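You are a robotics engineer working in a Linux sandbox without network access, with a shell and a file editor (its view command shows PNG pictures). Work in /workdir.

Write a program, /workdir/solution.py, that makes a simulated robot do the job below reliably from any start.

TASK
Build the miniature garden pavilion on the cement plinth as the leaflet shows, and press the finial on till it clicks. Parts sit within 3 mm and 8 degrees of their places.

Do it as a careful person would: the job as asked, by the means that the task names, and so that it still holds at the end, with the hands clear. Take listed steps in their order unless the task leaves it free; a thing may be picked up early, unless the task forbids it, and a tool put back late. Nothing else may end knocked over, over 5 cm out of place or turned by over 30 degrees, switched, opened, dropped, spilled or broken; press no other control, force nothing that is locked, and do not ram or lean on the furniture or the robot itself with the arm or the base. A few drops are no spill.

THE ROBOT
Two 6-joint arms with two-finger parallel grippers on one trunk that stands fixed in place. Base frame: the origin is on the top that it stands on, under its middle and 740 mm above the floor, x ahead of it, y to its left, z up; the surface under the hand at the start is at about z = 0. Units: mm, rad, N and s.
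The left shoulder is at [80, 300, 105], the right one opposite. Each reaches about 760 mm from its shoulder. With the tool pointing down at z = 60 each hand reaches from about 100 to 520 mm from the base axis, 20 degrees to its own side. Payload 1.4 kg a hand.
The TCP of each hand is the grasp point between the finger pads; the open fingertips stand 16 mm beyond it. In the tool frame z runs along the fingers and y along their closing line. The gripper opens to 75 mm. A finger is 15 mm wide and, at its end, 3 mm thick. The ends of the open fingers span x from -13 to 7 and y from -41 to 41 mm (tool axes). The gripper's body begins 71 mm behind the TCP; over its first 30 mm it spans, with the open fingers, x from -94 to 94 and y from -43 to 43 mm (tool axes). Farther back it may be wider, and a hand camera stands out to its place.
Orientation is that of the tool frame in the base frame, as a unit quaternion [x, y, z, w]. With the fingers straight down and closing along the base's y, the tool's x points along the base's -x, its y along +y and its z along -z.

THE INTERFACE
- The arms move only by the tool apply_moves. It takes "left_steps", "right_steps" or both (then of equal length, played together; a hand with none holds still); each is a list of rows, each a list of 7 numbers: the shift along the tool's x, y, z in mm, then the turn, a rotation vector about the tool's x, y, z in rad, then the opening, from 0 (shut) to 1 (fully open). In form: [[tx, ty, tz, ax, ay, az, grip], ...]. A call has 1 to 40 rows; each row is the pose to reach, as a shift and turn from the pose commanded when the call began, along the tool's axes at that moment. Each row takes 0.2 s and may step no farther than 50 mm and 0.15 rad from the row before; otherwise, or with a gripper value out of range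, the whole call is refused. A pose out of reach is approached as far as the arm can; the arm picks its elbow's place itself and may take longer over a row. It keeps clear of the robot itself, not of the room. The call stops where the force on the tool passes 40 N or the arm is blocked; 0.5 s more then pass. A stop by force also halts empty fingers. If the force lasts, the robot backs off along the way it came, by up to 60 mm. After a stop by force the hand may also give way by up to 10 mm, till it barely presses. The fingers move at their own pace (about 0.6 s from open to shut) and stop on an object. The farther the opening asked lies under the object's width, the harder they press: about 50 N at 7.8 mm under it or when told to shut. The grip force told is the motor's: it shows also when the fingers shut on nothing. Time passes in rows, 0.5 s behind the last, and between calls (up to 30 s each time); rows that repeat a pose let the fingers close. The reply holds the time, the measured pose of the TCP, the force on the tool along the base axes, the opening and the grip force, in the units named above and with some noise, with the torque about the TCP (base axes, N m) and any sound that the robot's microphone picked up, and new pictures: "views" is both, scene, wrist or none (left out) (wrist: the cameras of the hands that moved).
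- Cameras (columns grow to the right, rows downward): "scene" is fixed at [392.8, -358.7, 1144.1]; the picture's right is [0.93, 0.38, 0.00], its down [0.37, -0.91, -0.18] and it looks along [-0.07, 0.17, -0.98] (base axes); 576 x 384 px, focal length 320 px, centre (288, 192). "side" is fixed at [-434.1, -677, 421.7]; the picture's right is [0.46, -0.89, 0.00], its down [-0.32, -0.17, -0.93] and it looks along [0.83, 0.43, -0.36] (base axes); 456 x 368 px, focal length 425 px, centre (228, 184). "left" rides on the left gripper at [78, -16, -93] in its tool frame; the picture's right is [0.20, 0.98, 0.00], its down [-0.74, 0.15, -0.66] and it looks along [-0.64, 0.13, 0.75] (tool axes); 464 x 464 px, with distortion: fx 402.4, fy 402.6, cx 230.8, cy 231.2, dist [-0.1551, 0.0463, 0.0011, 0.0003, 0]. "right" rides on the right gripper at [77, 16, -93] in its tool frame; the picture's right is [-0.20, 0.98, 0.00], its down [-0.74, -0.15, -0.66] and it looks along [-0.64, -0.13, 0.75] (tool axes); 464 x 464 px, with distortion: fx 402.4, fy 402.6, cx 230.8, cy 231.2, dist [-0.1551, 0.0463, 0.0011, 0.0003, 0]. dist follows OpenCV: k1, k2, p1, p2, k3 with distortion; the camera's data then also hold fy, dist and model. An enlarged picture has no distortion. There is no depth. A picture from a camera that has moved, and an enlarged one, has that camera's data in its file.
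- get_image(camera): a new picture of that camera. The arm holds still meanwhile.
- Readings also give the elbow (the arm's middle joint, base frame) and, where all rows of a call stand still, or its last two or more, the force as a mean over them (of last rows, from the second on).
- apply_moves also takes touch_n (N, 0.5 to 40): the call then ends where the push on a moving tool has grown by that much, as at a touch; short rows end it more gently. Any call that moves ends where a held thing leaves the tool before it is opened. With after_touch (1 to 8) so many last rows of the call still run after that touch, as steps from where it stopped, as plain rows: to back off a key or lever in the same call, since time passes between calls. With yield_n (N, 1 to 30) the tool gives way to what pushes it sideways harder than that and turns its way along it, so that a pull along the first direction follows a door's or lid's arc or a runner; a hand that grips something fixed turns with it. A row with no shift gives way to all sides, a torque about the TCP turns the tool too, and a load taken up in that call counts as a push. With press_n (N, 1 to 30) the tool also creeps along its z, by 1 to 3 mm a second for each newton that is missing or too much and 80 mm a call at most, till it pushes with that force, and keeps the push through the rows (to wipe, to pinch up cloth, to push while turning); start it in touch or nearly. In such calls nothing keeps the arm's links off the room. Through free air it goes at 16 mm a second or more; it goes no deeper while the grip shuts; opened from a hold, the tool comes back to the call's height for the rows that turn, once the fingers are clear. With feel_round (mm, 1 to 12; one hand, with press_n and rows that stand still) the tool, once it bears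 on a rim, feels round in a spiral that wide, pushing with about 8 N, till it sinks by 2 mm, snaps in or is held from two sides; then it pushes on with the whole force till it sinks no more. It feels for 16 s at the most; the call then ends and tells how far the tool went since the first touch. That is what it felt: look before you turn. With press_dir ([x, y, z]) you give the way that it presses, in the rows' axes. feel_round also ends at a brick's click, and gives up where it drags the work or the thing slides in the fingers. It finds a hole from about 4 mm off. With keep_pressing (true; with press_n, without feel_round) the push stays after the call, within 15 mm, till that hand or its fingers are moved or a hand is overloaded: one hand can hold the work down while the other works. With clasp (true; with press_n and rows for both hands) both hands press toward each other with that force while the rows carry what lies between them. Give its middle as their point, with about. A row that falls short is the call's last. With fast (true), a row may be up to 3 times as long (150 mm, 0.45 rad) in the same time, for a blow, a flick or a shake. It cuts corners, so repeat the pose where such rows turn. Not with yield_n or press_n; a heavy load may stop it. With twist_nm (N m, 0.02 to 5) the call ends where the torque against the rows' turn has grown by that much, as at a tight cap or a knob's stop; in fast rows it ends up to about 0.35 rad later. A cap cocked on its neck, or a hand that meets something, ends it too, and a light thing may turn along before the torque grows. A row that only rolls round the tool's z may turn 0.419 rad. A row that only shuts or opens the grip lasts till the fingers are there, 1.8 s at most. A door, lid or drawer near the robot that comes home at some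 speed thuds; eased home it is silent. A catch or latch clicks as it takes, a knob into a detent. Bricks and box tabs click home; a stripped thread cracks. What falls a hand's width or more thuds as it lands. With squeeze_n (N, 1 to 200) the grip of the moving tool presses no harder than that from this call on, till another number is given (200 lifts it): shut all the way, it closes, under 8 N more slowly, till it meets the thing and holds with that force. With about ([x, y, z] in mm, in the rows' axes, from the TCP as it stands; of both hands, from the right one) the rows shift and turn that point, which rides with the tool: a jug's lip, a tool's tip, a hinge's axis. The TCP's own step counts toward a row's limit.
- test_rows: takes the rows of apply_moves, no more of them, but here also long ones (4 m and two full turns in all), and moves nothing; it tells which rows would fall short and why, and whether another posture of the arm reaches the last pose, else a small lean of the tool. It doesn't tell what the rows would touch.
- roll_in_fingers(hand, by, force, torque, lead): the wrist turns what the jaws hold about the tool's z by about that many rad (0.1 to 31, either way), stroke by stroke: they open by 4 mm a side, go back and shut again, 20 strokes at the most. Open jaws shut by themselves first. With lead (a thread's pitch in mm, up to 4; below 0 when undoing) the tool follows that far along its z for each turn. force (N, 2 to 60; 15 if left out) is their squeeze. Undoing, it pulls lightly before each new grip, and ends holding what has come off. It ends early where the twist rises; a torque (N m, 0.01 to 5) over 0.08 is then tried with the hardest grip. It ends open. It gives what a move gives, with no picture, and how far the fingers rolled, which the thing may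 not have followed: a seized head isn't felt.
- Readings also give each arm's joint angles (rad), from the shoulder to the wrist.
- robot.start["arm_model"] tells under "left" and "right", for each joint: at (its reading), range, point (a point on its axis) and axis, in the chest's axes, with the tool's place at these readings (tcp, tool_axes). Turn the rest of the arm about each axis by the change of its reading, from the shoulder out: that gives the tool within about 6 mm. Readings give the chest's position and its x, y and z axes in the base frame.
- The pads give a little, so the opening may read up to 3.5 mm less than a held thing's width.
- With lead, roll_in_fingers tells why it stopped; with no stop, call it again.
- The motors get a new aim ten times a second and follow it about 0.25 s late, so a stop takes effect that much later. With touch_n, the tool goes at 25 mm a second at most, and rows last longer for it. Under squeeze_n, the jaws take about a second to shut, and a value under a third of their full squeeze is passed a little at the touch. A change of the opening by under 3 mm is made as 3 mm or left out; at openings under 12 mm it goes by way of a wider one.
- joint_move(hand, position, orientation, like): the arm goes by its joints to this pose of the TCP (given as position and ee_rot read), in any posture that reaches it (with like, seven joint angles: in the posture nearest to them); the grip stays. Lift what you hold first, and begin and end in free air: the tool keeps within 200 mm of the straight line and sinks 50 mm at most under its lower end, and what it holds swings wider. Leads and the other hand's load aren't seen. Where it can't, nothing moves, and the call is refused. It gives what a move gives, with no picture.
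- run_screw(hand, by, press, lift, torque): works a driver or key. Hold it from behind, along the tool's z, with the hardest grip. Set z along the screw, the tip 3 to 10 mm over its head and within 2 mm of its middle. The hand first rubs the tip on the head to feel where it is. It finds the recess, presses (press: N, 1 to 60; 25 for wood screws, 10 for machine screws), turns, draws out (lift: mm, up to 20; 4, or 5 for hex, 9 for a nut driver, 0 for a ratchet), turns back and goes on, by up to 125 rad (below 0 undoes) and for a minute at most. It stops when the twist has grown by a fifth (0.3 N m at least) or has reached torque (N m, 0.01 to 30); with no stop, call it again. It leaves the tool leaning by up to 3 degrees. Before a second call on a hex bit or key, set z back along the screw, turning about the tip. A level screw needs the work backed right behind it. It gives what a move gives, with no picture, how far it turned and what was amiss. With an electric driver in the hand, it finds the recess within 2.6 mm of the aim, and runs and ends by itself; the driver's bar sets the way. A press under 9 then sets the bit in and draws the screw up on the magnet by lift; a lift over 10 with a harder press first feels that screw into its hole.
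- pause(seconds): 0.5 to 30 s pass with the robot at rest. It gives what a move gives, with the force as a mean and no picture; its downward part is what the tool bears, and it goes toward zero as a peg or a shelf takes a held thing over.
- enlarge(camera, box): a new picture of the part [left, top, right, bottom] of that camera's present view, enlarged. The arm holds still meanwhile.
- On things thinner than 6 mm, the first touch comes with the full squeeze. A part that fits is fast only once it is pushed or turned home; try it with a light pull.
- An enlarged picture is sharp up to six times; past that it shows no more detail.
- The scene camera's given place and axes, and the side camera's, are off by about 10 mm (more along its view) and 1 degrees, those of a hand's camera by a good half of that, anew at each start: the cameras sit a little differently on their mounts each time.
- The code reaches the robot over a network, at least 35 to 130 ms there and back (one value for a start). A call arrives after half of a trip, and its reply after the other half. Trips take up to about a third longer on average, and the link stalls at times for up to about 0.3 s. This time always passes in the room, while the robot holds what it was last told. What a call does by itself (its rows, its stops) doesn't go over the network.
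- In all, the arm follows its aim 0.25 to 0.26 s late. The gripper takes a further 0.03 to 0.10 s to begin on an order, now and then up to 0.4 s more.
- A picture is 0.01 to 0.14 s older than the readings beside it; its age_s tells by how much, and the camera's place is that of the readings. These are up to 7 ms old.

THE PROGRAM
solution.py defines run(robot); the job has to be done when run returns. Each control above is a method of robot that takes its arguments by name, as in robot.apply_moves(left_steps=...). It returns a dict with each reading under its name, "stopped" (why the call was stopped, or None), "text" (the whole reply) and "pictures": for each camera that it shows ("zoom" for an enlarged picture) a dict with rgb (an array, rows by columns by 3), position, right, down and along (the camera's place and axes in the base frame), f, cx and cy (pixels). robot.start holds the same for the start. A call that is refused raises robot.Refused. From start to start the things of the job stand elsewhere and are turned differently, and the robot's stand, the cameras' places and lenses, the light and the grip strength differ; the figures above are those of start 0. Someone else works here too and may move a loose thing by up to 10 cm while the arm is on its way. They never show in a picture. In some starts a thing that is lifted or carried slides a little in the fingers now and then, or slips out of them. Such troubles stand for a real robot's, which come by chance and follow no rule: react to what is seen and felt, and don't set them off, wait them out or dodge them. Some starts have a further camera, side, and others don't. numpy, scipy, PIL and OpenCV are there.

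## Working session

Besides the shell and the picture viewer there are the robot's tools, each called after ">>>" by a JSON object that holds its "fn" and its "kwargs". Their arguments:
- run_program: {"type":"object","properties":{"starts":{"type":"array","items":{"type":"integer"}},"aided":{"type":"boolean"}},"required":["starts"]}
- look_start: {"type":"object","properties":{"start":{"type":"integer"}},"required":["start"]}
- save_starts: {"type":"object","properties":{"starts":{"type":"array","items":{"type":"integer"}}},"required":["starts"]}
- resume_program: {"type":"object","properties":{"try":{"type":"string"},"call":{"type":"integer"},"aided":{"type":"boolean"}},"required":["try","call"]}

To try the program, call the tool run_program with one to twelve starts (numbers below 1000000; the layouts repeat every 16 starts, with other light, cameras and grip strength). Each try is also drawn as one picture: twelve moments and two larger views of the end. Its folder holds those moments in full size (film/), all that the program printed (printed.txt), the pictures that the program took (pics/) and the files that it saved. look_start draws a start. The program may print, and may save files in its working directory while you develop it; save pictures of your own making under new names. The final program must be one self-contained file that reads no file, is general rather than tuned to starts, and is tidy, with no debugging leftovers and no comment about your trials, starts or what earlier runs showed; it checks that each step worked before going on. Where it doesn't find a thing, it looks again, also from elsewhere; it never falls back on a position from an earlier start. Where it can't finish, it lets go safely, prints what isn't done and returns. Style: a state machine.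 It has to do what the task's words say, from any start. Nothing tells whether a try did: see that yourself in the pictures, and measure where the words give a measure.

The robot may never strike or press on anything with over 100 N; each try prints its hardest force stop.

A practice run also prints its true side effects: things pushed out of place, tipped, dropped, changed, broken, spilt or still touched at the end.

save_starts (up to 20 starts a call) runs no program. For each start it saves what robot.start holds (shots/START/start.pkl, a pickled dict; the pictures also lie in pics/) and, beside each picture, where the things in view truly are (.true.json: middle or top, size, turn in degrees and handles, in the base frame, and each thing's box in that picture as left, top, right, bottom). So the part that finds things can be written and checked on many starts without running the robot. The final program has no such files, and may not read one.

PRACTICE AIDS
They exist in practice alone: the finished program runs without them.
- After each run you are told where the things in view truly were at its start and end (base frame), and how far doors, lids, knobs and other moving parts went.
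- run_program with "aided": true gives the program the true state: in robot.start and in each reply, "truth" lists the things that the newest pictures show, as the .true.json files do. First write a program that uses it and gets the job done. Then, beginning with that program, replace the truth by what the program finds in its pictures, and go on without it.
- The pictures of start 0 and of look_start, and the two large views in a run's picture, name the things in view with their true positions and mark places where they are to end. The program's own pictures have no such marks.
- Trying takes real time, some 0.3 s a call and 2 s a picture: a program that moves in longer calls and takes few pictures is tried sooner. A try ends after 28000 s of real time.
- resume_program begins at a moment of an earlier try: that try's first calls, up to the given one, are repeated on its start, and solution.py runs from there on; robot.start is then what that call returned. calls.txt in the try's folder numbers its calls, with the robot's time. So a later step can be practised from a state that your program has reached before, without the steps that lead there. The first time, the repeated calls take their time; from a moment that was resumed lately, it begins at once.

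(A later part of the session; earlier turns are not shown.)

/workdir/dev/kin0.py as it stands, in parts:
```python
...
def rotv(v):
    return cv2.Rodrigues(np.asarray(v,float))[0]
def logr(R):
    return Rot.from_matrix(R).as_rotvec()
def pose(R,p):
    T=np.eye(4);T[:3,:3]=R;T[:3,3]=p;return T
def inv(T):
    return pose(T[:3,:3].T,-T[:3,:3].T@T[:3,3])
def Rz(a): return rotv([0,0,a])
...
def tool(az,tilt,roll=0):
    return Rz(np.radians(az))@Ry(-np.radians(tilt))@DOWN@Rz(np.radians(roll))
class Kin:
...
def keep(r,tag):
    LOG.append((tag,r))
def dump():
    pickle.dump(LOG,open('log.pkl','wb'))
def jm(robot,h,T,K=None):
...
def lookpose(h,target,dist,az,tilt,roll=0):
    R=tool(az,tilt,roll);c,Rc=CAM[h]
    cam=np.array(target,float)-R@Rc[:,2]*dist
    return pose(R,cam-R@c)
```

```bash
cd /workdir; cat > tools/mont.py <<'E'
import sys,cv2,numpy as np
def mont(ims,cols,out,h=None,names=None):
    H=h or max(i.shape[0] for i in ims)
    ims=[cv2.resize(i,(int(i.shape[1]*H/i.shape[0]),H),interpolation=cv2.INTER_AREA if H<i.shape[0] else cv2.INTER_CUBIC) for i in ims]
    if names:
        for i,n in zip(ims,names): cv2.putText(i,n,(4,14),0,0.45,(0,0,0),3);cv2.putText(i,n,(4,14),0,0.45,(0,255,255),1)
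    rows=[np.hstack(ims[k:k+cols]) for k in range(0,len(ims),cols)]
    W=max(r.shape[1] for r in rows)
    cv2.imwrite(out,np.vstack([np.pad(r,((0,0),(0,W-r.shape[1]),(0,0))) for r in rows]))
if __name__=='__main__':
    cols=int(sys.argv[1]);h=int(sys.argv[2]);f=sys.argv[3:]
    mont([cv2.imread(x) for x in f],cols,'/workdir/view/m.png',h or None,[x.split('/')[-1][:-4] for x in f])
E
cd runs/004_start1; python3 ../../tools/mont.py 4 0 plinth?.png roof?.png stepA.png stepA_z0.png finA_z0.png rack?.png finA.png
```

```text
(no output)
```

View /workdir/view/m.png

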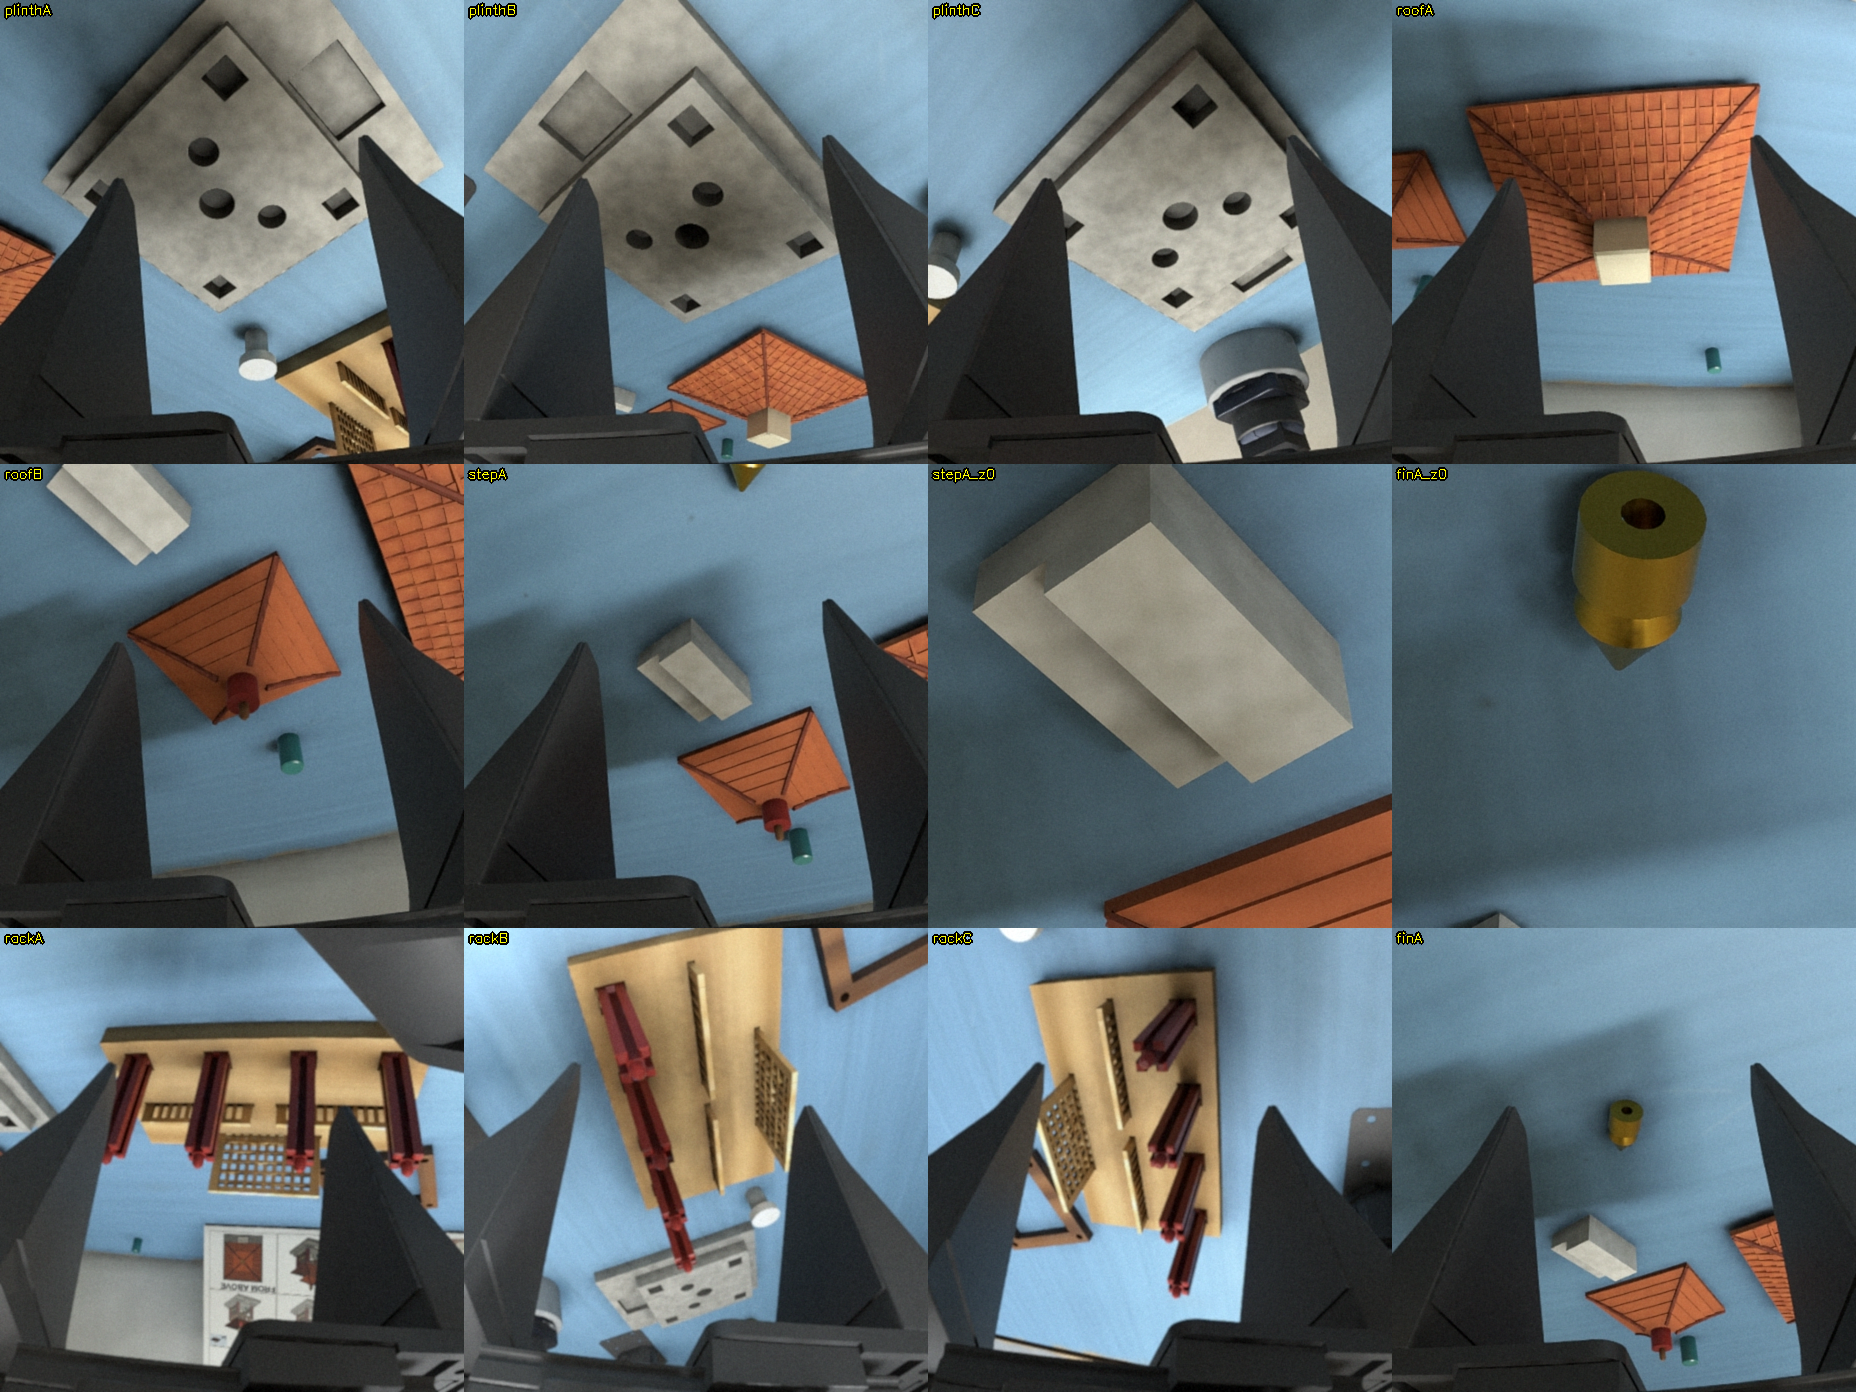

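```bash
cd /workdir; cat >> dev/kin0.py <<'E'
def mosaic(robot,cam,box,n,tag):
    l,t,r_,b=box; w=(r_-l)/n; hh=(b-t)/n; out=[]
    for i in range(n):
        for j in range(n):
            r=robot.enlarge(camera=cam,box=[round(l+j*w),round(t+i*hh),round(l+(j+1)*w),round(t+(i+1)*hh)])
            out.append(r['pictures']['zoom'])
    H,W=out[0]['rgb'].shape[:2]
    im=np.vstack([np.hstack([out[i*n+j]['rgb'] for j in range(n)]) for i in range(n)])
    p=dict(out[0]);p['rgb']=im
    e=max(abs(out[i*n+j]['cx']+j*W-p['cx'])+abs(out[i*n+j]['cy']+i*H-p['cy']) for i in range(n) for j in range(n))
    if e>.3: print('mosaic mismatch',e)
    keep(p,tag+'_mos')
    cv2.imwrite(tag+'.png',im[:,:,::-1])
    return p
E
cat dev/kin0.py > solution.py; cat >> solution.py <<'E'
def run(robot):
    K={h:Kin(robot.start,h) for h in('left','right')}
    def look(h,tag,target,dist,az,tilt,roll=0,box=(0,0,462,462),n=3):
        T=lookpose(h,target,dist,az,tilt,roll)
        r=jm(robot,h,T,K[h])
        if r is None: return
        r=robot.pause(seconds=1.0); keep(r,tag+'_pose')
        mosaic(robot,h,box,n,tag)
    mid=(132,110,332,310)
    jm(robot,'right',pose(tool(0,20),[350,-300,200]),K['right'])
    look('right','plinthA',[190,-91,20],330,55,-8,box=(80,60,380,360))
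    look('right','plinthB',[190,-91,20],330,55,0,roll=90,box=(80,60,380,360))
    look('right','plinthC',[190,-91,20],330,55,0,roll=-90,box=(80,60,380,360))
    look('right','tableA',[296,41,19],200,55,20,box=mid,n=2)
    jm(robot,'right',pose(tool(0,20),[300,-250,200]),K['right'])
    look('right','roofA',[427,-197,30],300,15,10,box=(80,60,380,360))
    look('right','roofC',[427,-197,40],300,20,35,box=(80,60,380,360))
    look('right','sroofA',[451,-358,30],220,-10,5,box=mid,n=2)
    look('right','sroofB',[451,-358,40],240,-15,35,box=mid,n=2)
    look('right','stepA',[353,-373,10],200,-10,0,box=mid,n=2)
    look('right','stepB',[353,-373,10],200,-10,0,roll=-80,box=mid,n=2)
    look('right','finA',[267,-324,7],170,-10,-10,roll=-100,box=mid,n=3)
    look('right','finB',[267,-324,7],170,-10,-10,box=mid,n=3)
    jm(robot,'right',pose(tool(-20,20),[350,-400,200]),K['right'])
    look('right','stoolA',[539,-352,13],220,-5,15,box=mid,n=2)
    jm(robot,'right',pose(tool(-60,20),[200,-550,200]),K['right'])
    jm(robot,'left',pose(tool(0,20),[380,300,220]),K['left'])
    look('left','frameA',[416,309,6],260,0,0,box=(80,60,380,360))
    look('left','frameB',[416,309,6],260,0,0,roll=-80,box=(80,60,380,360))
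    jm(robot,'left',pose(tool(0,20),[380,300,220]),K['left'])
    look('left','rackA',[240,200,60],300,-25,15,box=(80,60,380,360))
    look('left','rackB',[240,200,60],300,-25,15,roll=60,box=(80,60,380,360))
    look('left','rackC',[240,200,60],300,-25,15,roll=-90,box=(80,60,380,360))
    look('left','postA',[206,118,100],170,-50,-5,box=mid,n=3)
    look('left','postB',[206,118,100],170,-50,-5,roll=-70,box=mid,n=3)
    jm(robot,'left',pose(tool(0,20),[380,300,220]),K['left'])
    jm(robot,'left',pose(tool(60,20),[200,550,200]),K['left'])
    mosaic(robot,'scene',(120,100,480,340),5,'scene')
    dump()
E
```

```text
(no output)
```

>>> {"fn": "run_program", "kwargs": {"starts": [1]}}

```text
start 1: the program ran to its end; ended at 70 s after 193 calls; force stops 0; side effects: none; picture: runs/005_start1/film.png
truly, at the start (base frame, mm): cement plinth middle [190.0, -91.0, 15.0], turned -91.0 degrees; step block middle [353.0, -373.0, 10.0], turned 19.0 degrees; miniature table middle [296.0, 41.0, 19.0], turned -15.0 degrees; drum stool middle [644.0, -73.0, 13.0], turned 149.0 degrees; drum stool middle [539.0, -352.0, 13.0], turned -121.0 degrees; grooved post middle [218.0, 298.0, 56.0], turned -94.0 degrees; grooved post middle [214.0, 238.0, 56.0], turned -94.0 degrees; grooved post middle [210.0, 178.0, 56.0], turned -94.0 degrees; grooved post middle [206.0, 118.0, 56.0], turned -94.0 degrees; low railing middle [266.0, 260.0, 22.0], turned -94.0 degrees; low railing middle [258.0, 150.0, 22.0], turned -94.0 degrees; lattice screen middle [304.0, 202.0, 41.0], turned -94.0 degrees; beam frame middle [416.0, 309.0, 6.0], turned -165.0 degrees; large roof middle [427.0, -197.0, 32.0], turned 11.0 degrees; small roof middle [451.0, -358.0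, 25.0], turned 10.0 degrees; finial middle [267.0, -324.0, 7.0], turned -25.0 degrees
truly, at the end (base frame, mm): cement plinth middle [190.0, -91.0, 15.0], turned -91.0 degrees; step block middle [353.0, -373.0, 10.0], turned 19.0 degrees; miniature table middle [296.0, 41.0, 19.0], turned -15.0 degrees; drum stool middle [644.0, -73.0, 13.0], turned 149.0 degrees; drum stool middle [539.0, -352.0, 13.0], turned -121.0 degrees; grooved post middle [218.0, 298.0, 56.0], turned -94.0 degrees; grooved post middle [214.0, 238.0, 56.0], turned -94.0 degrees; grooved post middle [210.0, 178.0, 56.0], turned -94.0 degrees; grooved post middle [206.0, 118.0, 56.0], turned -94.0 degrees; low railing middle [266.0, 260.0, 22.0], turned -94.0 degrees; low railing middle [258.0, 150.0, 22.0], turned -94.0 degrees; lattice screen middle [304.0, 202.0, 41.0], turned -94.0 degrees; beam frame middle [416.0, 309.0, 6.0], turned -165.0 degrees; large roof middle [427.0, -197.0, 32.0], turned 11.0 degrees; small roof middle [451.0, -358.0, 25.0], turned 10.0 degrees; finial middle [267.0, -324.0, 7.0], turned -25.0 degrees
right t 24.2 aim [ 304.5 -354.3   67. ] err [13.  -4.3 -4.1] [-2.53 -3.92 -1.72] F [-2.8, 0.8, -1.2] None
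mosaic mismatch 3.8999999999999773
right t 27.4 aim [ 326.2 -417.5   67. ] err [-3.5  2.2 -0.6] [-0.6  -0.14 -5.48] F [-1.2, 1.7, -1.0] None
mosaic mismatch 3.8999999999999773
right t 30.1 aim [ 266.8 -356.8   41.1] err [ 4.1 -2.7  0.4] [-0.7  -0.33 -2.06] F [0.6, 0.8, 0.2] None
mosaic mismatch 45.0
right t 33.8 aim [ 243.1 -313.6   46.5] err [-7.2 -2.8  0.2] [1.12 0.81 6.11] F [-2.0, 0.1, 0.1] None
mosaic mismatch 45.0
right t 37.2 aim [ 350. -400.  200.] err [ 7.6  0.5 -4.4] [ 0.07 -1.33 -0.31] F [-0.5, 0.2, -1.4] None
right t 38.2 aim [ 460.1 -332.5   66. ] err [-9.8  2.2  1.4] [ 0.36  2.1  -0.52] F [0.7, 1.5, 0.2] None
mosaic mismatch 3.8999999999999773
right t 41.5 aim [ 200. -550.  200.] err [ 6.5 -7.1  4.3] [-1.58 -1.32 -0.06] F [0.5, -1.2, 1.7] None
left t 42.5 aim [380. 300. 220.] err [-2.1 -4.4  2.9] [-0.7  -0.39 -0.01] F [-4.3, -0.4, 0.1] None
left t 43.5 aim [327.6 291.2 108. ] err [-3.8  1.4  4.9] [-0.57  0.92 -0.23] F [0.4, 0.5, 0.6] None
mosaic mismatch 63.200000000000045
left t 47.2 aim [418.2 218.9 108. ] err [-4.1  2.2  1.2] [-0.66 -1.   -5.37] F [-3.1, 0.7, -1.4] None
mosaic mismatch 63.200000000000045
left t 51.1 aim [380. 300. 220.] err [ 3.4 -8.8 -3.1] [-2.38 -0.19  4.94] F [-0.9, -1.3, -1.2] None
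IK? left [ 99.51800229 240.13013923 157.99683793] [ 0.99 -0.8   2.15  1.58  1.71  0.54] 0.0005230585780009807 -0.039318947726856734
refused it found no way there; nothing moved
IK? left [178.56394055 324.89233603 167.59421453] [ 0.01 -0.76  2.12  1.54  1.46 -1.47] 0.00030399721668415453 -0.004518654228424346
left t 52.5 aim [178.6 324.9 167.6] err [1.8 1.1 2.8] [-0.36 -0.7   5.56] F [0.2, -1.6, 1.2] None
mosaic mismatch 63.200000000000045
IK? left [180.9931159  101.73027918 193.45504711] [ 0.95 -0.4   1.9   1.42  1.7   2.07] 0.00025843457858091813 -0.009038042790823209
left t 56.7 aim [181.  101.7 193.5] err [-6.3  7.8 -6.3] [ 1.48  1.48 -4.35] F [0.5, 1.8, -1.9] None
mosaic mismatch 63.200000000000045
left t 60.4 aim [183.5 135.3 137.1] err [-6.6  3.9 -1.7] [ 1.73 -0.72  5.07] F [-1.0, 1.7, -2.3] None
mosaic mismatch 45.0
left t 63.9 aim [181.1  99.4 134.8] err [-4.4  5.6 -1.5] [ 0.47  0.7  -6.18] F [-1.0, -0.2, 0.0] None
mosaic mismatch 45.0
left t 67.4 aim [380. 300. 220.] err [-6.1 -5.3 -0.2] [-1.19  0.42  4.1 ] F [-3.2, -0.3, -2.4] None
left t 68.8 aim [200. 550. 200.] err [-0.3 -0.2 -0.3] [-0.59  1.15  0.48] F [1.4, 2.1, 1.6] None
```

```bash
cd /workdir/runs/005_start1; ls pics | wc -l; ls pics | sed -n 9,14p; for i in 004 005 006 007 008 009 010 011 012; do python3 -c "
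import json;d=json.load(open('pics/${i}_zoom.json'));print(d)"; done; head -20 calls.txt; ls -la --time-style=full-iso . pics | sed -n '1,12p;40,46p'
```

```text
304
005_zoom.json
005_zoom.png
006_zoom.json
006_zoom.png
007_zoom.json
007_zoom.png
{'position': [39.1, 62.2, 268.2], 'right': [0.7226, 0.6914, 0.0046], 'down': [0.5236, -0.5516, 0.6492], 'along': [0.4513, -0.4667, -0.7606], 'f': 1717.4, 'cx': 680.2, 'cy': 770.0, 'age_s': 0.104}
{'position': [39.1, 62.2, 268.2], 'right': [0.7226, 0.6914, 0.0046], 'down': [0.5236, -0.5516, 0.6492], 'along': [0.4513, -0.4667, -0.7606], 'f': 1774.6, 'cx': 235.7, 'cy': 779.4, 'age_s': 0.097}
{'position': [39.1, 62.2, 268.2], 'right': [0.7226, 0.6914, 0.0047], 'down': [0.5236, -0.5516, 0.6492], 'along': [0.4513, -0.4667, -0.7606], 'f': 1721.6, 'cx': -209.9, 'cy': 770.8, 'age_s': 0.091}
{'position': [39.1, 62.2, 268.2], 'right': [0.7226, 0.6914, 0.0047], 'down': [0.5236, -0.5517, 0.6492], 'along': [0.4513, -0.4667, -0.7606], 'f': 1793.1, 'cx': 690.9, 'cy': 329.8, 'age_s': 0.084}
{'position': [39.1, 62.2, 268.2], 'right': [0.7226, 0.6914, 0.0047], 'down': [0.5236, -0.5517, 0.6492], 'along': [0.4513, -0.4667, -0.7606], 'f': 1852.3, 'cx': 235.6, 'cy': 330.5, 'age_s': 0.077}
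{'position': [39.1, 62.2, 268.2], 'right': [0.7226, 0.6913, 0.0047], 'down': [0.5236, -0.5517, 0.6492], 'along': [0.4513, -0.4667, -0.7606], 'f': 1797.8, 'cx': -220.4, 'cy': 329.8, 'age_s': 0.104}
{'position': [39.1, 62.2, 268.2], 'right': [0.7226, 0.6913, 0.0047], 'down': [0.5236, -0.5517, 0.6492], 'along': [0.4513, -0.4667, -0.7606], 'f': 1767.1, 'cx': 687.6, 'cy': -124.8, 'age_s': 0.087}
{'position': [39.1, 62.2, 268.2], 'right': [0.7226, 0.6913, 0.0047], 'down': [0.5236, -0.5517, 0.6492], 'along': [0.4514, -0.4667, -0.7606], 'f': 1827.8, 'cx': 235.8, 'cy': -130.9, 'age_s': 0.091}
1 1.1 s joint_move
2 2.8 s joint_move
3 4.3 s pause
4 4.4 s enlarge
5 4.5 s enlarge
6 4.5 s enlarge
7 4.6 s enlarge
8 4.6 s enlarge
9 4.7 s enlarge
10 4.8 s enlarge
11 4.8 s enlarge
12 4.9 s enlarge
13 7.1 s joint_move
14 8.7 s pause
15 8.7 s enlarge
16 8.8 s enlarge
17 8.9 s enlarge
18 8.9 s enlarge
19 9.0 s enlarge
20 9.1 s enlarge
.:
total 136472
drwxr-xr-x 4 agent agent     4096 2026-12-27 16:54:36.100835440 +0000 .
drwxr-xr-x 6 agent agent     4096 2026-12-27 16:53:15.624839054 +0000 ..
-rw-r--r-- 1 agent agent     3520 1970-01-01 00:00:00.000000000 +0000 calls.txt
drwxr-xr-x 2 agent agent     4096 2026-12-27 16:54:36.064835441 +0000 film
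-rw-r--r-- 1 agent agent  1308137 1970-01-01 00:00:00.000000000 +0000 film.png
-rw-r--r-- 1 agent agent  2434186 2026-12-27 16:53:47.832837607 +0000 finA.png
-rw-r--r-- 1 agent agent  2435681 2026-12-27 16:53:51.888837425 +0000 finB.png
-rw-r--r-- 1 agent agent  2583937 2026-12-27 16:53:59.244837095 +0000 frameA.png
-rw-r--r-- 1 agent agent  2521810 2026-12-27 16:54:03.208836917 +0000 frameB.png
-rw-r--r-- 1 agent agent 96072021 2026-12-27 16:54:32.020835623 +0000 log.pkl
-rw-r--r-- 1 agent agent 338102 1970-01-01 00:00:00.000000000 +0000 000_scene.png
-rw-r--r-- 1 agent agent    197 1970-01-01 00:00:00.000000000 +0000 000_side.json
-rw-r--r-- 1 agent agent 281657 1970-01-01 00:00:00.000000000 +0000 000_side.png
-rw-r--r-- 1 agent agent    195 1970-01-01 00:00:00.000000000 +0000 005_zoom.json
-rw-r--r-- 1 agent agent 295331 1970-01-01 00:00:00.000000000 +0000 005_zoom.png
-rw-r--r-- 1 agent agent    195 1970-01-01 00:00:00.000000000 +0000 006_zoom.json
-rw-r--r-- 1 agent agent 301420 1970-01-01 00:00:00.000000000 +0000 006_zoom.pngTraceback (most recent call last):
  File "<string>", line 2, in <module>
    import json;d=json.load(open('pics/004_zoom.json'));print(d)
                            ~~~~^^^^^^^^^^^^^^^^^^^^^^
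FileNotFoundError: [Errno 2] No such file or directory: 'pics/004_zoom.json'
```

```bash
cd /workdir; cat > tools/remosaic.py <<'E'
import sys,json,pickle,cv2,numpy as np,os
run=sys.argv[1]
log=pickle.load(open(run+'/log.pkl','rb'))
calls=[l.split()[-1] for l in open(run+'/calls.txt')]
groups=[];cur=[]
files=sorted(f for f in os.listdir(run+'/pics') if f.endswith('zoom.json'))
last=-5
for f in files:
    k=int(f[:3])
    if k!=last+1: groups.append([])
    groups[-1].append(f);last=k
tags=[t for t,_ in log if t.endswith('_mos')]
poses={t:{k:v for k,v in r.items() if k not in('pictures','text')} for t,r in log if t.endswith('_pose')}
out={}
for t,g in zip(tags,groups):
    t=t[:-4]
    P=[json.load(open(run+'/pics/'+f)) for f in g];I=[cv2.imread(run+'/pics/'+f[:-4]+'png') for f in g]
    f=np.median([p['f'] for p in P]);H,W=I[0].shape[:2]
    x0=min(-p['cx']/p['f'] for p in P);x1=max((W-p['cx'])/p['f'] for p in P)
    y0=min(-p['cy']/p['f'] for p in P);y1=max((H-p['cy'])/p['f'] for p in P)
    S=(int((x1-x0)*f),int((y1-y0)*f));cx,cy=-x0*f,-y0*f
    im=np.zeros((S[1],S[0],3),np.uint8)
    for p,i in zip(P,I):
        s=f/p['f']
        M=np.array([[s,0,cx-.5-s*(p['cx']-.5)],[0,s,cy-.5-s*(p['cy']-.5)]])
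        w=cv2.warpAffine(i,M,S,flags=cv2.INTER_CUBIC,borderMode=cv2.BORDER_REPLICATE);m=cv2.warpAffine(np.ones((H,W),np.uint8),M,S,flags=cv2.INTER_NEAREST)>0
        im[m]=w[m]
    d=dict(P[len(P)//2]);d.update(f=f,cx=cx,cy=cy,rgb=im[:,:,::-1].copy(),pose=poses.get(t+'_pose'))
    out[t]=d;cv2.imwrite(run+'/'+t+'.png',im);print(t,S,f)
pickle.dump(out,open(run+'/mos.pkl','wb'))
E
python3 tools/remosaic.py runs/005_start1; rm runs/005_start1/log.pkl; cd runs/005_start1;  python3 ../../tools/mont.py 3 560 postA.png postB.png finA.png sroofB.png tableA.png frameA.png; df -h /workdir | tail -1
```

```text
plinthB (1397, 1386) 1774.6
plinthC (1397, 1386) 1774.6
tableA (931, 926) 1825.55
roofA (1397, 1386) 1774.6
sroofA (931, 926) 1825.55
sroofB (931, 926) 1825.55
stepA (931, 926) 1825.55
stepB (931, 926) 1825.55
finA (1391, 1384) 2726.1
finB (1391, 1384) 2726.1
stoolA (931, 926) 1825.55
frameA (1397, 1386) 1774.6
frameB (1397, 1386) 1774.6
rackB (1397, 1386) 1774.6
rackC (1397, 1386) 1774.6
postA (1391, 1384) 2726.1
postB (1391, 1384) 2726.1
scene (576, 384) 3091.8
/dev/vda        252G  1.6G   80G   2% /
```

View /workdir/view/m.png

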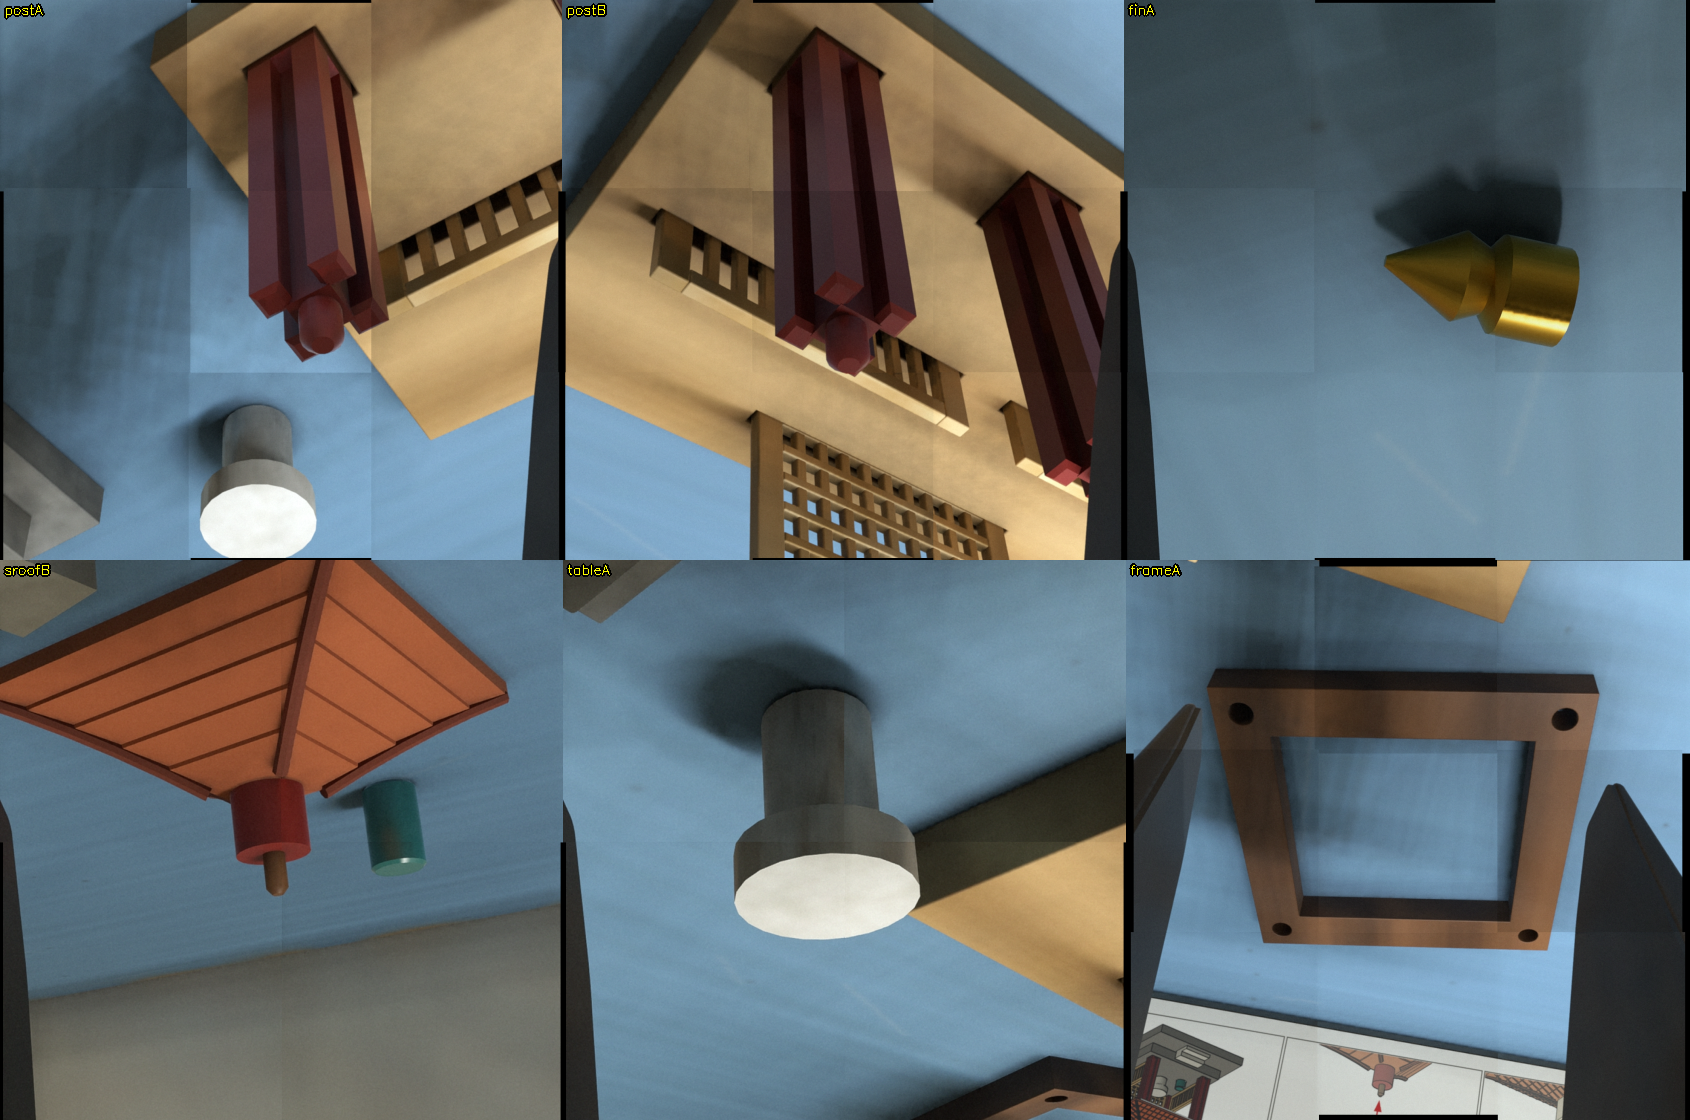

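```bash
cd /workdir; cat > dev/vis0.py <<'E'
import sys; sys.path.insert(0,'/workdir/dev'); sys.path.insert(0,'/workdir/tools')
from kin0 import *
from scipy.spatial import ConvexHull
from scipy.optimize import least_squares
def tf(T,P): return np.asarray(P,float)@T[:3,:3].T+T[:3,3]
def rect(w,d,x=0,y=0): return np.array([[-w,-d],[w,-d],[w,d],[-w,d]])/2+[x,y]
def circ(r,x=0,y=0,n=24):
    a=np.arange(n)*2*np.pi/n; return np.c_[x+r*np.cos(a),y+r*np.sin(a)]
def atz(p,z): return np.c_[p,np.full(len(p),z)]
class Shape:
    def __init__(s): s.solids=[];s.segs=[];s.flanks=[];s.verts=[]
    def loop(s,P): s.segs+= [(a,b) for a,b in zip(P,np.roll(P,-1,0))]; return s
    def solid(s,P): s.verts.append(np.array(P,float)); return s
    def loft(s,p0,z0,p1,z1,foot=True,top=True,sides=True):
        A,B=atz(p0,z0),atz(p1,z1)
        if foot:s.loop(A)
        if top:s.loop(B)
        if sides:s.segs+=list(zip(A,B))
        return s.solid(np.vstack([A,B]))
    def block(s,p,z0,z1,**k): return s.loft(p,z0,p,z1,**k)
    def lathe(s,prof):
        for (r0,z0),(r1,z1) in zip(prof,prof[1:]):
            if z1>z0:
                s.solid(np.vstack([atz(circ(r0,n=16),z0),atz(circ(r1,n=16),z1)])); s.flanks.append((r0,z0,r1,z1))
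        for r,z in prof: s.loop(atz(circ(r),z))
        return s
    def planes(s):
        if not s.solids:
            for P in s.verts:
                E=ConvexHull(P).equations; s.solids.append(E[np.unique(E.round(3),axis=0,return_index=True)[1]])
        return s.solids
    def edges(s,eye):
        S=[np.array(x) for x in s.segs]
        d=np.hypot(*eye[:2]);az=np.arctan2(eye[1],eye[0])
        for r0,z0,r1,z1 in s.flanks:
            c=np.clip((r0+(r1-r0)/(z1-z0)*(eye[2]-z0))/max(d,1e-6),-1,1)
            for sg in(-1,1):
                a=az+sg*np.arccos(c);u=np.array([np.cos(a),np.sin(a)])
                S.append(np.array([[*(r0*u),z0],[*(r1*u),z1]]))
        return np.array(S)
def hidden(P,eye,planes,shrink=0.12):
    D=eye-P;h=np.zeros(len(P),bool)
    for E in planes:
        a=P@E[:,:3].T+E[:,3]+shrink;b=D@E[:,:3].T
        with np.errstate(divide='ignore',invalid='ignore'): t=-a/b
        lo=np.where(b<0,t,0).max(1);hi=np.where(b>0,t,1).min(1)
        h|=(np.maximum(lo,0)<np.minimum(hi,1))
    return h
class View:
    def __init__(s,p):
        u,_,v=np.linalg.svd(np.array([p['right'],p['down'],p['along']]).T)
        s.T=pose(u@v,p['position']);s.T0=s.T.copy();s.f=p['f'];s.c=np.array([p['cx']-.5,p['cy']-.5]);s.rgb=p['rgb']
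        s.dist=p.get('dist')
        if s.dist is not None:
            Km=np.array([[p['f'],0,s.c[0]],[0,p['fy'],s.c[1]],[0,0,1]]);Kn=Km.copy();Kn[1,1]=p['f']
            s.rgb=cv2.undistort(s.rgb,Km,np.array(s.dist),None,Kn)
        s.img=cv2.GaussianBlur(np.log(s.rgb.astype(np.float32)+25),(0,0),0.8)
    def proj(s,P,T=None):
        Q=tf(inv(s.T if T is None else T),P);return Q[...,:2]/Q[...,2:]*s.f+s.c
    def ray(s,uv):
        d=s.T[:3,:3]@np.r_[(np.array(uv)-s.c)/s.f,1];return d/np.linalg.norm(d)
    def hit(s,uv,z):
        d=s.ray(uv);return s.T[:3,3]+d*(z-s.T[2,3])/d[2]
def samples(v,shape,T,others=(),step=6):
    eye=tf(inv(T),v.T[:3,3]);S=shape.edges(eye)
    U=v.proj(tf(T,S));L=np.linalg.norm(U[:,1]-U[:,0],axis=1)
    n=np.clip((L/step).round().astype(int),1,200)*(L>1)
    idx=np.repeat(np.arange(len(S)),n);t=np.concatenate([(np.arange(k)+.5)/k for k in n if k])
    P=S[idx,0]+(S[idx,1]-S[idx,0])*t[:,None]
    ok=~hidden(P,eye,shape.planes())
    for sh,To in others:
        ok&=~hidden(tf(inv(To)@T,P),tf(inv(To),v.T[:3,3]),sh.planes())
    uv=v.proj(tf(T,P));H,W=v.rgb.shape[:2]
    ok&=(uv>3).all(1)&(uv[:,0]<W-4)&(uv[:,1]<H-4)
    d=(U[:,1]-U[:,0])[idx]/L[idx,None]
    return idx[ok],t[ok],uv[ok],np.c_[-d[ok,1],d[ok,0]]
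def seek(v,uv,nr,R,thr=0.015):
    s=np.arange(-R-2,R+3);tg=np.c_[nr[:,1],-nr[:,0]]
    pr=0
    for k in(-2,0,2):
        X=(uv[:,None]+nr[:,None]*s[None,:,None]+k*tg[:,None]).astype(np.float32)
        pr=pr+cv2.remap(v.img,X[...,0],X[...,1],cv2.INTER_LINEAR,borderMode=cv2.BORDER_REPLICATE)/3
    g=np.linalg.norm(pr[:,2:]-pr[:,:-2],axis=2)/2
    a,b,c=g[:,:-2],g[:,1:-1],g[:,2:]
    pk=(b>=a)&(b>c)&(b>thr);s=s[2:-2]
    sc=np.where(pk,np.minimum(b,.1)**.5*np.exp(-.5*(s/(R*.7))**2),0);j=sc.argmax(1);i=np.arange(len(j))
    off=s[j]+.5*(a-c)[i,j]/np.minimum((a-2*b+c)[i,j],-1e-9)
    return off,sc[i,j]>0
def delta(x): return pose(rotv(x[3:]),x[:3])
def draw(v,items,scale=1,col=(0,255,0)):
    im=cv2.resize(v.rgb[:,:,::-1].copy(),None,fx=scale,fy=scale,interpolation=cv2.INTER_AREA if scale<1 else cv2.INTER_CUBIC)
    for k,(sh,T) in enumerate(items):
        _,_,uv,_=samples(v,sh,T,items[:k]+items[k+1:],step=4/scale)
        for p in ((uv+.5)*scale-.5): im[int(np.clip(round(p[1]),0,im.shape[0]-1)),int(np.clip(round(p[0]),0,im.shape[1]-1))]=col
    return im
def coarse(v,shape,T,R=200,others=()):
    _,_,uv,nr=samples(v,shape,T,others,step=10)
    k=4;sm=cv2.resize(v.img,None,fx=1/k,fy=1/k,interpolation=cv2.INTER_AREA)
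    gx=cv2.Sobel(sm,cv2.CV_32F,1,0)/8;gy=cv2.Sobel(sm,cv2.CV_32F,0,1)/8;r=R//k
    ang=np.round(np.arctan2(nr[:,1],nr[:,0])/np.pi*12).astype(int)%12;S=np.zeros((2*r+1,2*r+1))
    for b in range(12):
        c,s_=np.cos(b*np.pi/12),np.sin(b*np.pi/12)
        G=np.clip(np.linalg.norm(gx*c+gy*s_,axis=2)-np.linalg.norm(gy*c-gx*s_,axis=2),0,.06)
        G=np.pad(cv2.GaussianBlur(cv2.dilate(G,np.ones((3,3))),(0,0),1.5),r)
        for x,y in (uv[ang==b]/k).astype(int):
            w=G[y:y+2*r+1,x:x+2*r+1]
            if w.shape==S.shape:S+=w
    y,x=np.unravel_index(S.argmax(),S.shape);d=np.array([x-r,y-r])*k
    m=uv.mean(0);a=v.ray(m+d);b=v.ray(m);w=np.cross(a,b)
    v.T=pose(rotv(w)@v.T[:3,:3],v.T[:3,3]);return d
def bundle(views,make,par,free,T,radii=(20,12,8,5,4,3),prior=(10,.1),verbose=True,fix=None):
    """views' poses and named shape parameters; make(par)->Shape or list of (Shape,Tlocal)"""
    par=dict(par)
    def items(p):
        m=make(p); return [(m,T)] if isinstance(m,Shape) else [(s,T@t) for s,t in m]
    for R in radii:
        it=items(par);obs=[]
        for v in views:
            o=[]
            for k,(sh,Tk) in enumerate(it):
                idx,t,uv,nr=samples(v,sh,Tk,it[:k]+it[k+1:],step=10)
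                if len(idx)==0: o.append(None);continue
                off,ok=seek(v,uv,nr,R);o.append((idx[ok],t[ok],(uv+nr*off[:,None])[ok],nr[ok]))
            obs.append(o)
        cache={}
        def res(x):
            key=tuple(x[:len(free)])
            if key not in cache:
                p=dict(par);p.update(zip(free,key));cache[key]=[[tf(Tk,sh.edges(tf(inv(Tk),v.T[:3,3]))) for sh,Tk in items(p)] for v in views]
            out=[]
            for i,v in enumerate(views):
                Tv=v.T@delta(x[len(free)+6*i:len(free)+6*i+6]*[1,1,1,.005,.005,.005])
                for S,o in zip(cache[key][i],obs[i]):
                    if o is None: continue
                    idx,t,uv,nr=o
                    out.append(((v.proj(S[idx,0]+(S[idx,1]-S[idx,0])*t[:,None],Tv)-uv)*nr).sum(1))
                D=inv(v.T0)@Tv;out.append(D[:3,3]/prior[0]*.3);out.append(logr(D[:3,:3])/prior[1]*.3)
            out.append((x[:len(free)]-[par[k] for k in free])*.05)
            return np.concatenate(out)
        r=least_squares(res,np.r_[[par[k] for k in free],np.zeros(6*len(views))],loss='cauchy',f_scale=max(R/6,.6),max_nfev=12,diff_step=None)
        par.update(zip(free,r.x))
        for i,v in enumerate(views): v.T=v.T@delta(r.x[len(free)+6*i:len(free)+6*i+6]*[1,1,1,.005,.005,.005])
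    if verbose: print('med res',np.median(np.abs(r.fun)).round(3),len(r.fun),{k:round(float(par[k]),2) for k in free})
    return par
def onTable(x,y,yaw,z=0): return pose(Rz(np.radians(yaw)),[x,y,z])
E
cat > dev/m_plinth.py <<'E'
from vis0 import *
from mont import mont
M=pickle.load(open('/workdir/runs/005_start1/mos.pkl','rb'))
s=pickle.load(open('/workdir/shots/1/start.pkl','rb'))
v=View(s['pictures']['scene'])
T=onTable(190,-91,-91)
# rectify scene picture on z=30 in the plinth frame
g=np.mgrid[-110:110:.4,-110:110:.4]
P=np.stack([g[1],-g[0],np.full(g[0].shape,30)],-1)
out=[]
for v in [v,View(M['plinthB']),View(M['plinthC'])]:
    uv=v.proj(tf(T,P)).astype(np.float32)
    im=cv2.remap(v.rgb[:,:,::-1],uv[...,0],uv[...,1],cv2.INTER_CUBIC)
    for k in range(-100,101,20):
        q=int((k+110)/.4);cv2.line(im,(q,0),(q,550),(0,0,255) if k==0 else (0,160,0),1);cv2.line(im,(0,q),(550,q),(0,0,255) if k==0 else (0,160,0),1)
    out.append(im)
mont(out,3,'/workdir/view/m.png')
E
cd dev; python3 m_plinth.py
```

```text
(no output)
```

View /workdir/view/m.png

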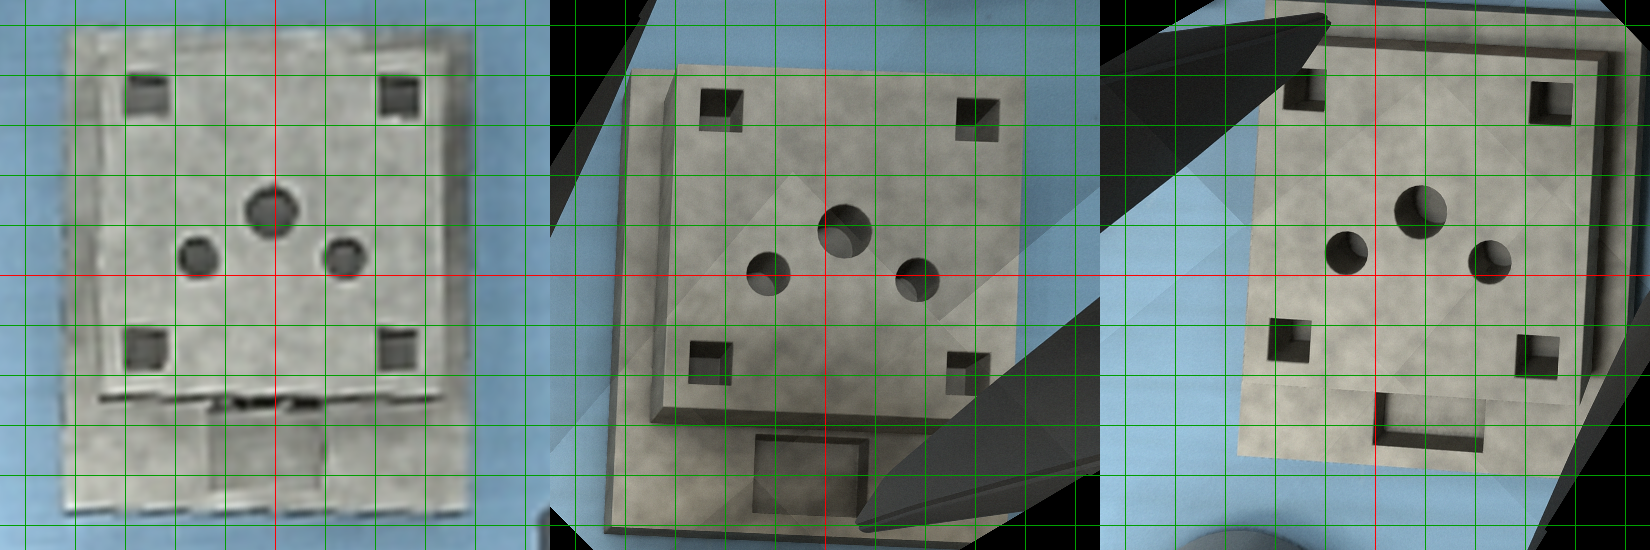

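```bash
cd /workdir; cat > dev/m_plinth.py <<'E'
from vis0 import *
from mont import mont
M=pickle.load(open('/workdir/runs/005_start1/mos.pkl','rb'))
L=dict(pickle.load(open('/workdir/runs/004_start1/log.pkl','rb')))
T=onTable(190,-91,-91)@onTable(0,15,0)
def make(p):
    s=Shape()
    s.block(rect(164,194,0,p['by']),0,p['h1'],foot=False).block(rect(p['u'],p['u2']),p['h1'],30)
    for x in(-1,1):
        for y in(-1,1):
            s.loop(atz(rect(p['sq'],p['sq'],x*p['a'],y*p['a2']),30))
        s.loop(atz(circ(p['rs'],x*p['sx'],p['sy'],48),30))
    s.loop(atz(circ(p['rt'],0,p['ty'],48),30))
    s.loop(atz(rect(p['rw'],p['rd'],0,p['ry']),p['h1']))
    return s
par=dict(by=-15,h1=15,u=136,u2=136,sq=17,a=50,a2=50,rs=8.7,sx=30,sy=-11,rt=10.5,ty=8,rw=47,rd=33,ry=-88)
V=[View(M['plinthB']),View(M['plinthC'])]+[View(L['plinth'+k]['pictures']['right']) for k in 'ABC']
for v in V: print(coarse(v,make(par),T,R=200 if v.f>1000 else 60))
bundle(V[:2],make,par,[],T,radii=(40,30,20,12))
bundle(V[2:],make,par,[],T,radii=(12,8,6))
par=bundle(V[:2],make,par,list(par),T,radii=(14,10,8,5,4))
par=bundle(V,make,par,list(par),T,radii=(4,3))
for v in V:
    D=v.T@inv(v.T0);print((v.T[:3,3]-v.T0[:3,3]).round(1),np.degrees(logr(D[:3,:3])).round(2))
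mont([draw(v,[(make(par),T)],.6) for v in V[:2]],2,'/workdir/view/m.png')
pickle.dump([v.T for v in V],open('/workdir/dev/plinthviews.pkl','wb'))
E
cd dev; time python3 m_plinth.py
```

```text
[-36  12]
[  64 -128]
[ -4 -24]
[-12  -4]
[ 16 -16]
med res 1.291 1828 {}
med res 0.993 1254 {}
med res 0.286 1689 {'by': -15.18, 'h1': 14.44, 'u': 135.83, 'u2': 136.09, 'sq': 16.83, 'a': 49.92, 'a2': 50.08, 'rs': 8.63, 'sx': 28.97, 'sy': -14.07, 'rt': 9.63, 'ty': 5.31, 'rw': 47.76, 'rd': 33.18, 'ry': -87.26}
med res 0.403 2752 {'by': -15.21, 'h1': 14.44, 'u': 135.84, 'u2': 136.14, 'sq': 16.86, 'a': 49.94, 'a2': 50.14, 'rs': 8.6, 'sx': 29.0, 'sy': -14.05, 'rt': 10.12, 'ty': 4.62, 'rw': 47.78, 'rd': 33.18, 'ry': -87.29}
[-5.3 -6.5 -5.2] [ 0.67 -0.73  2.72]
[  9.1  -4.3 -13.6] [6.75 2.42 1.34]
[ 3.7  9.8 -4.9] [ 0.55 -2.14  2.35]
[-0.8 -6.7 -2.4] [ 1.14 -0.45  2.39]
[-6.2 -4.6  0.9] [ 3.45 -0.86 -2.84]
real	0m9.075s
user	0m13.592s
sys	0m0.245s
```

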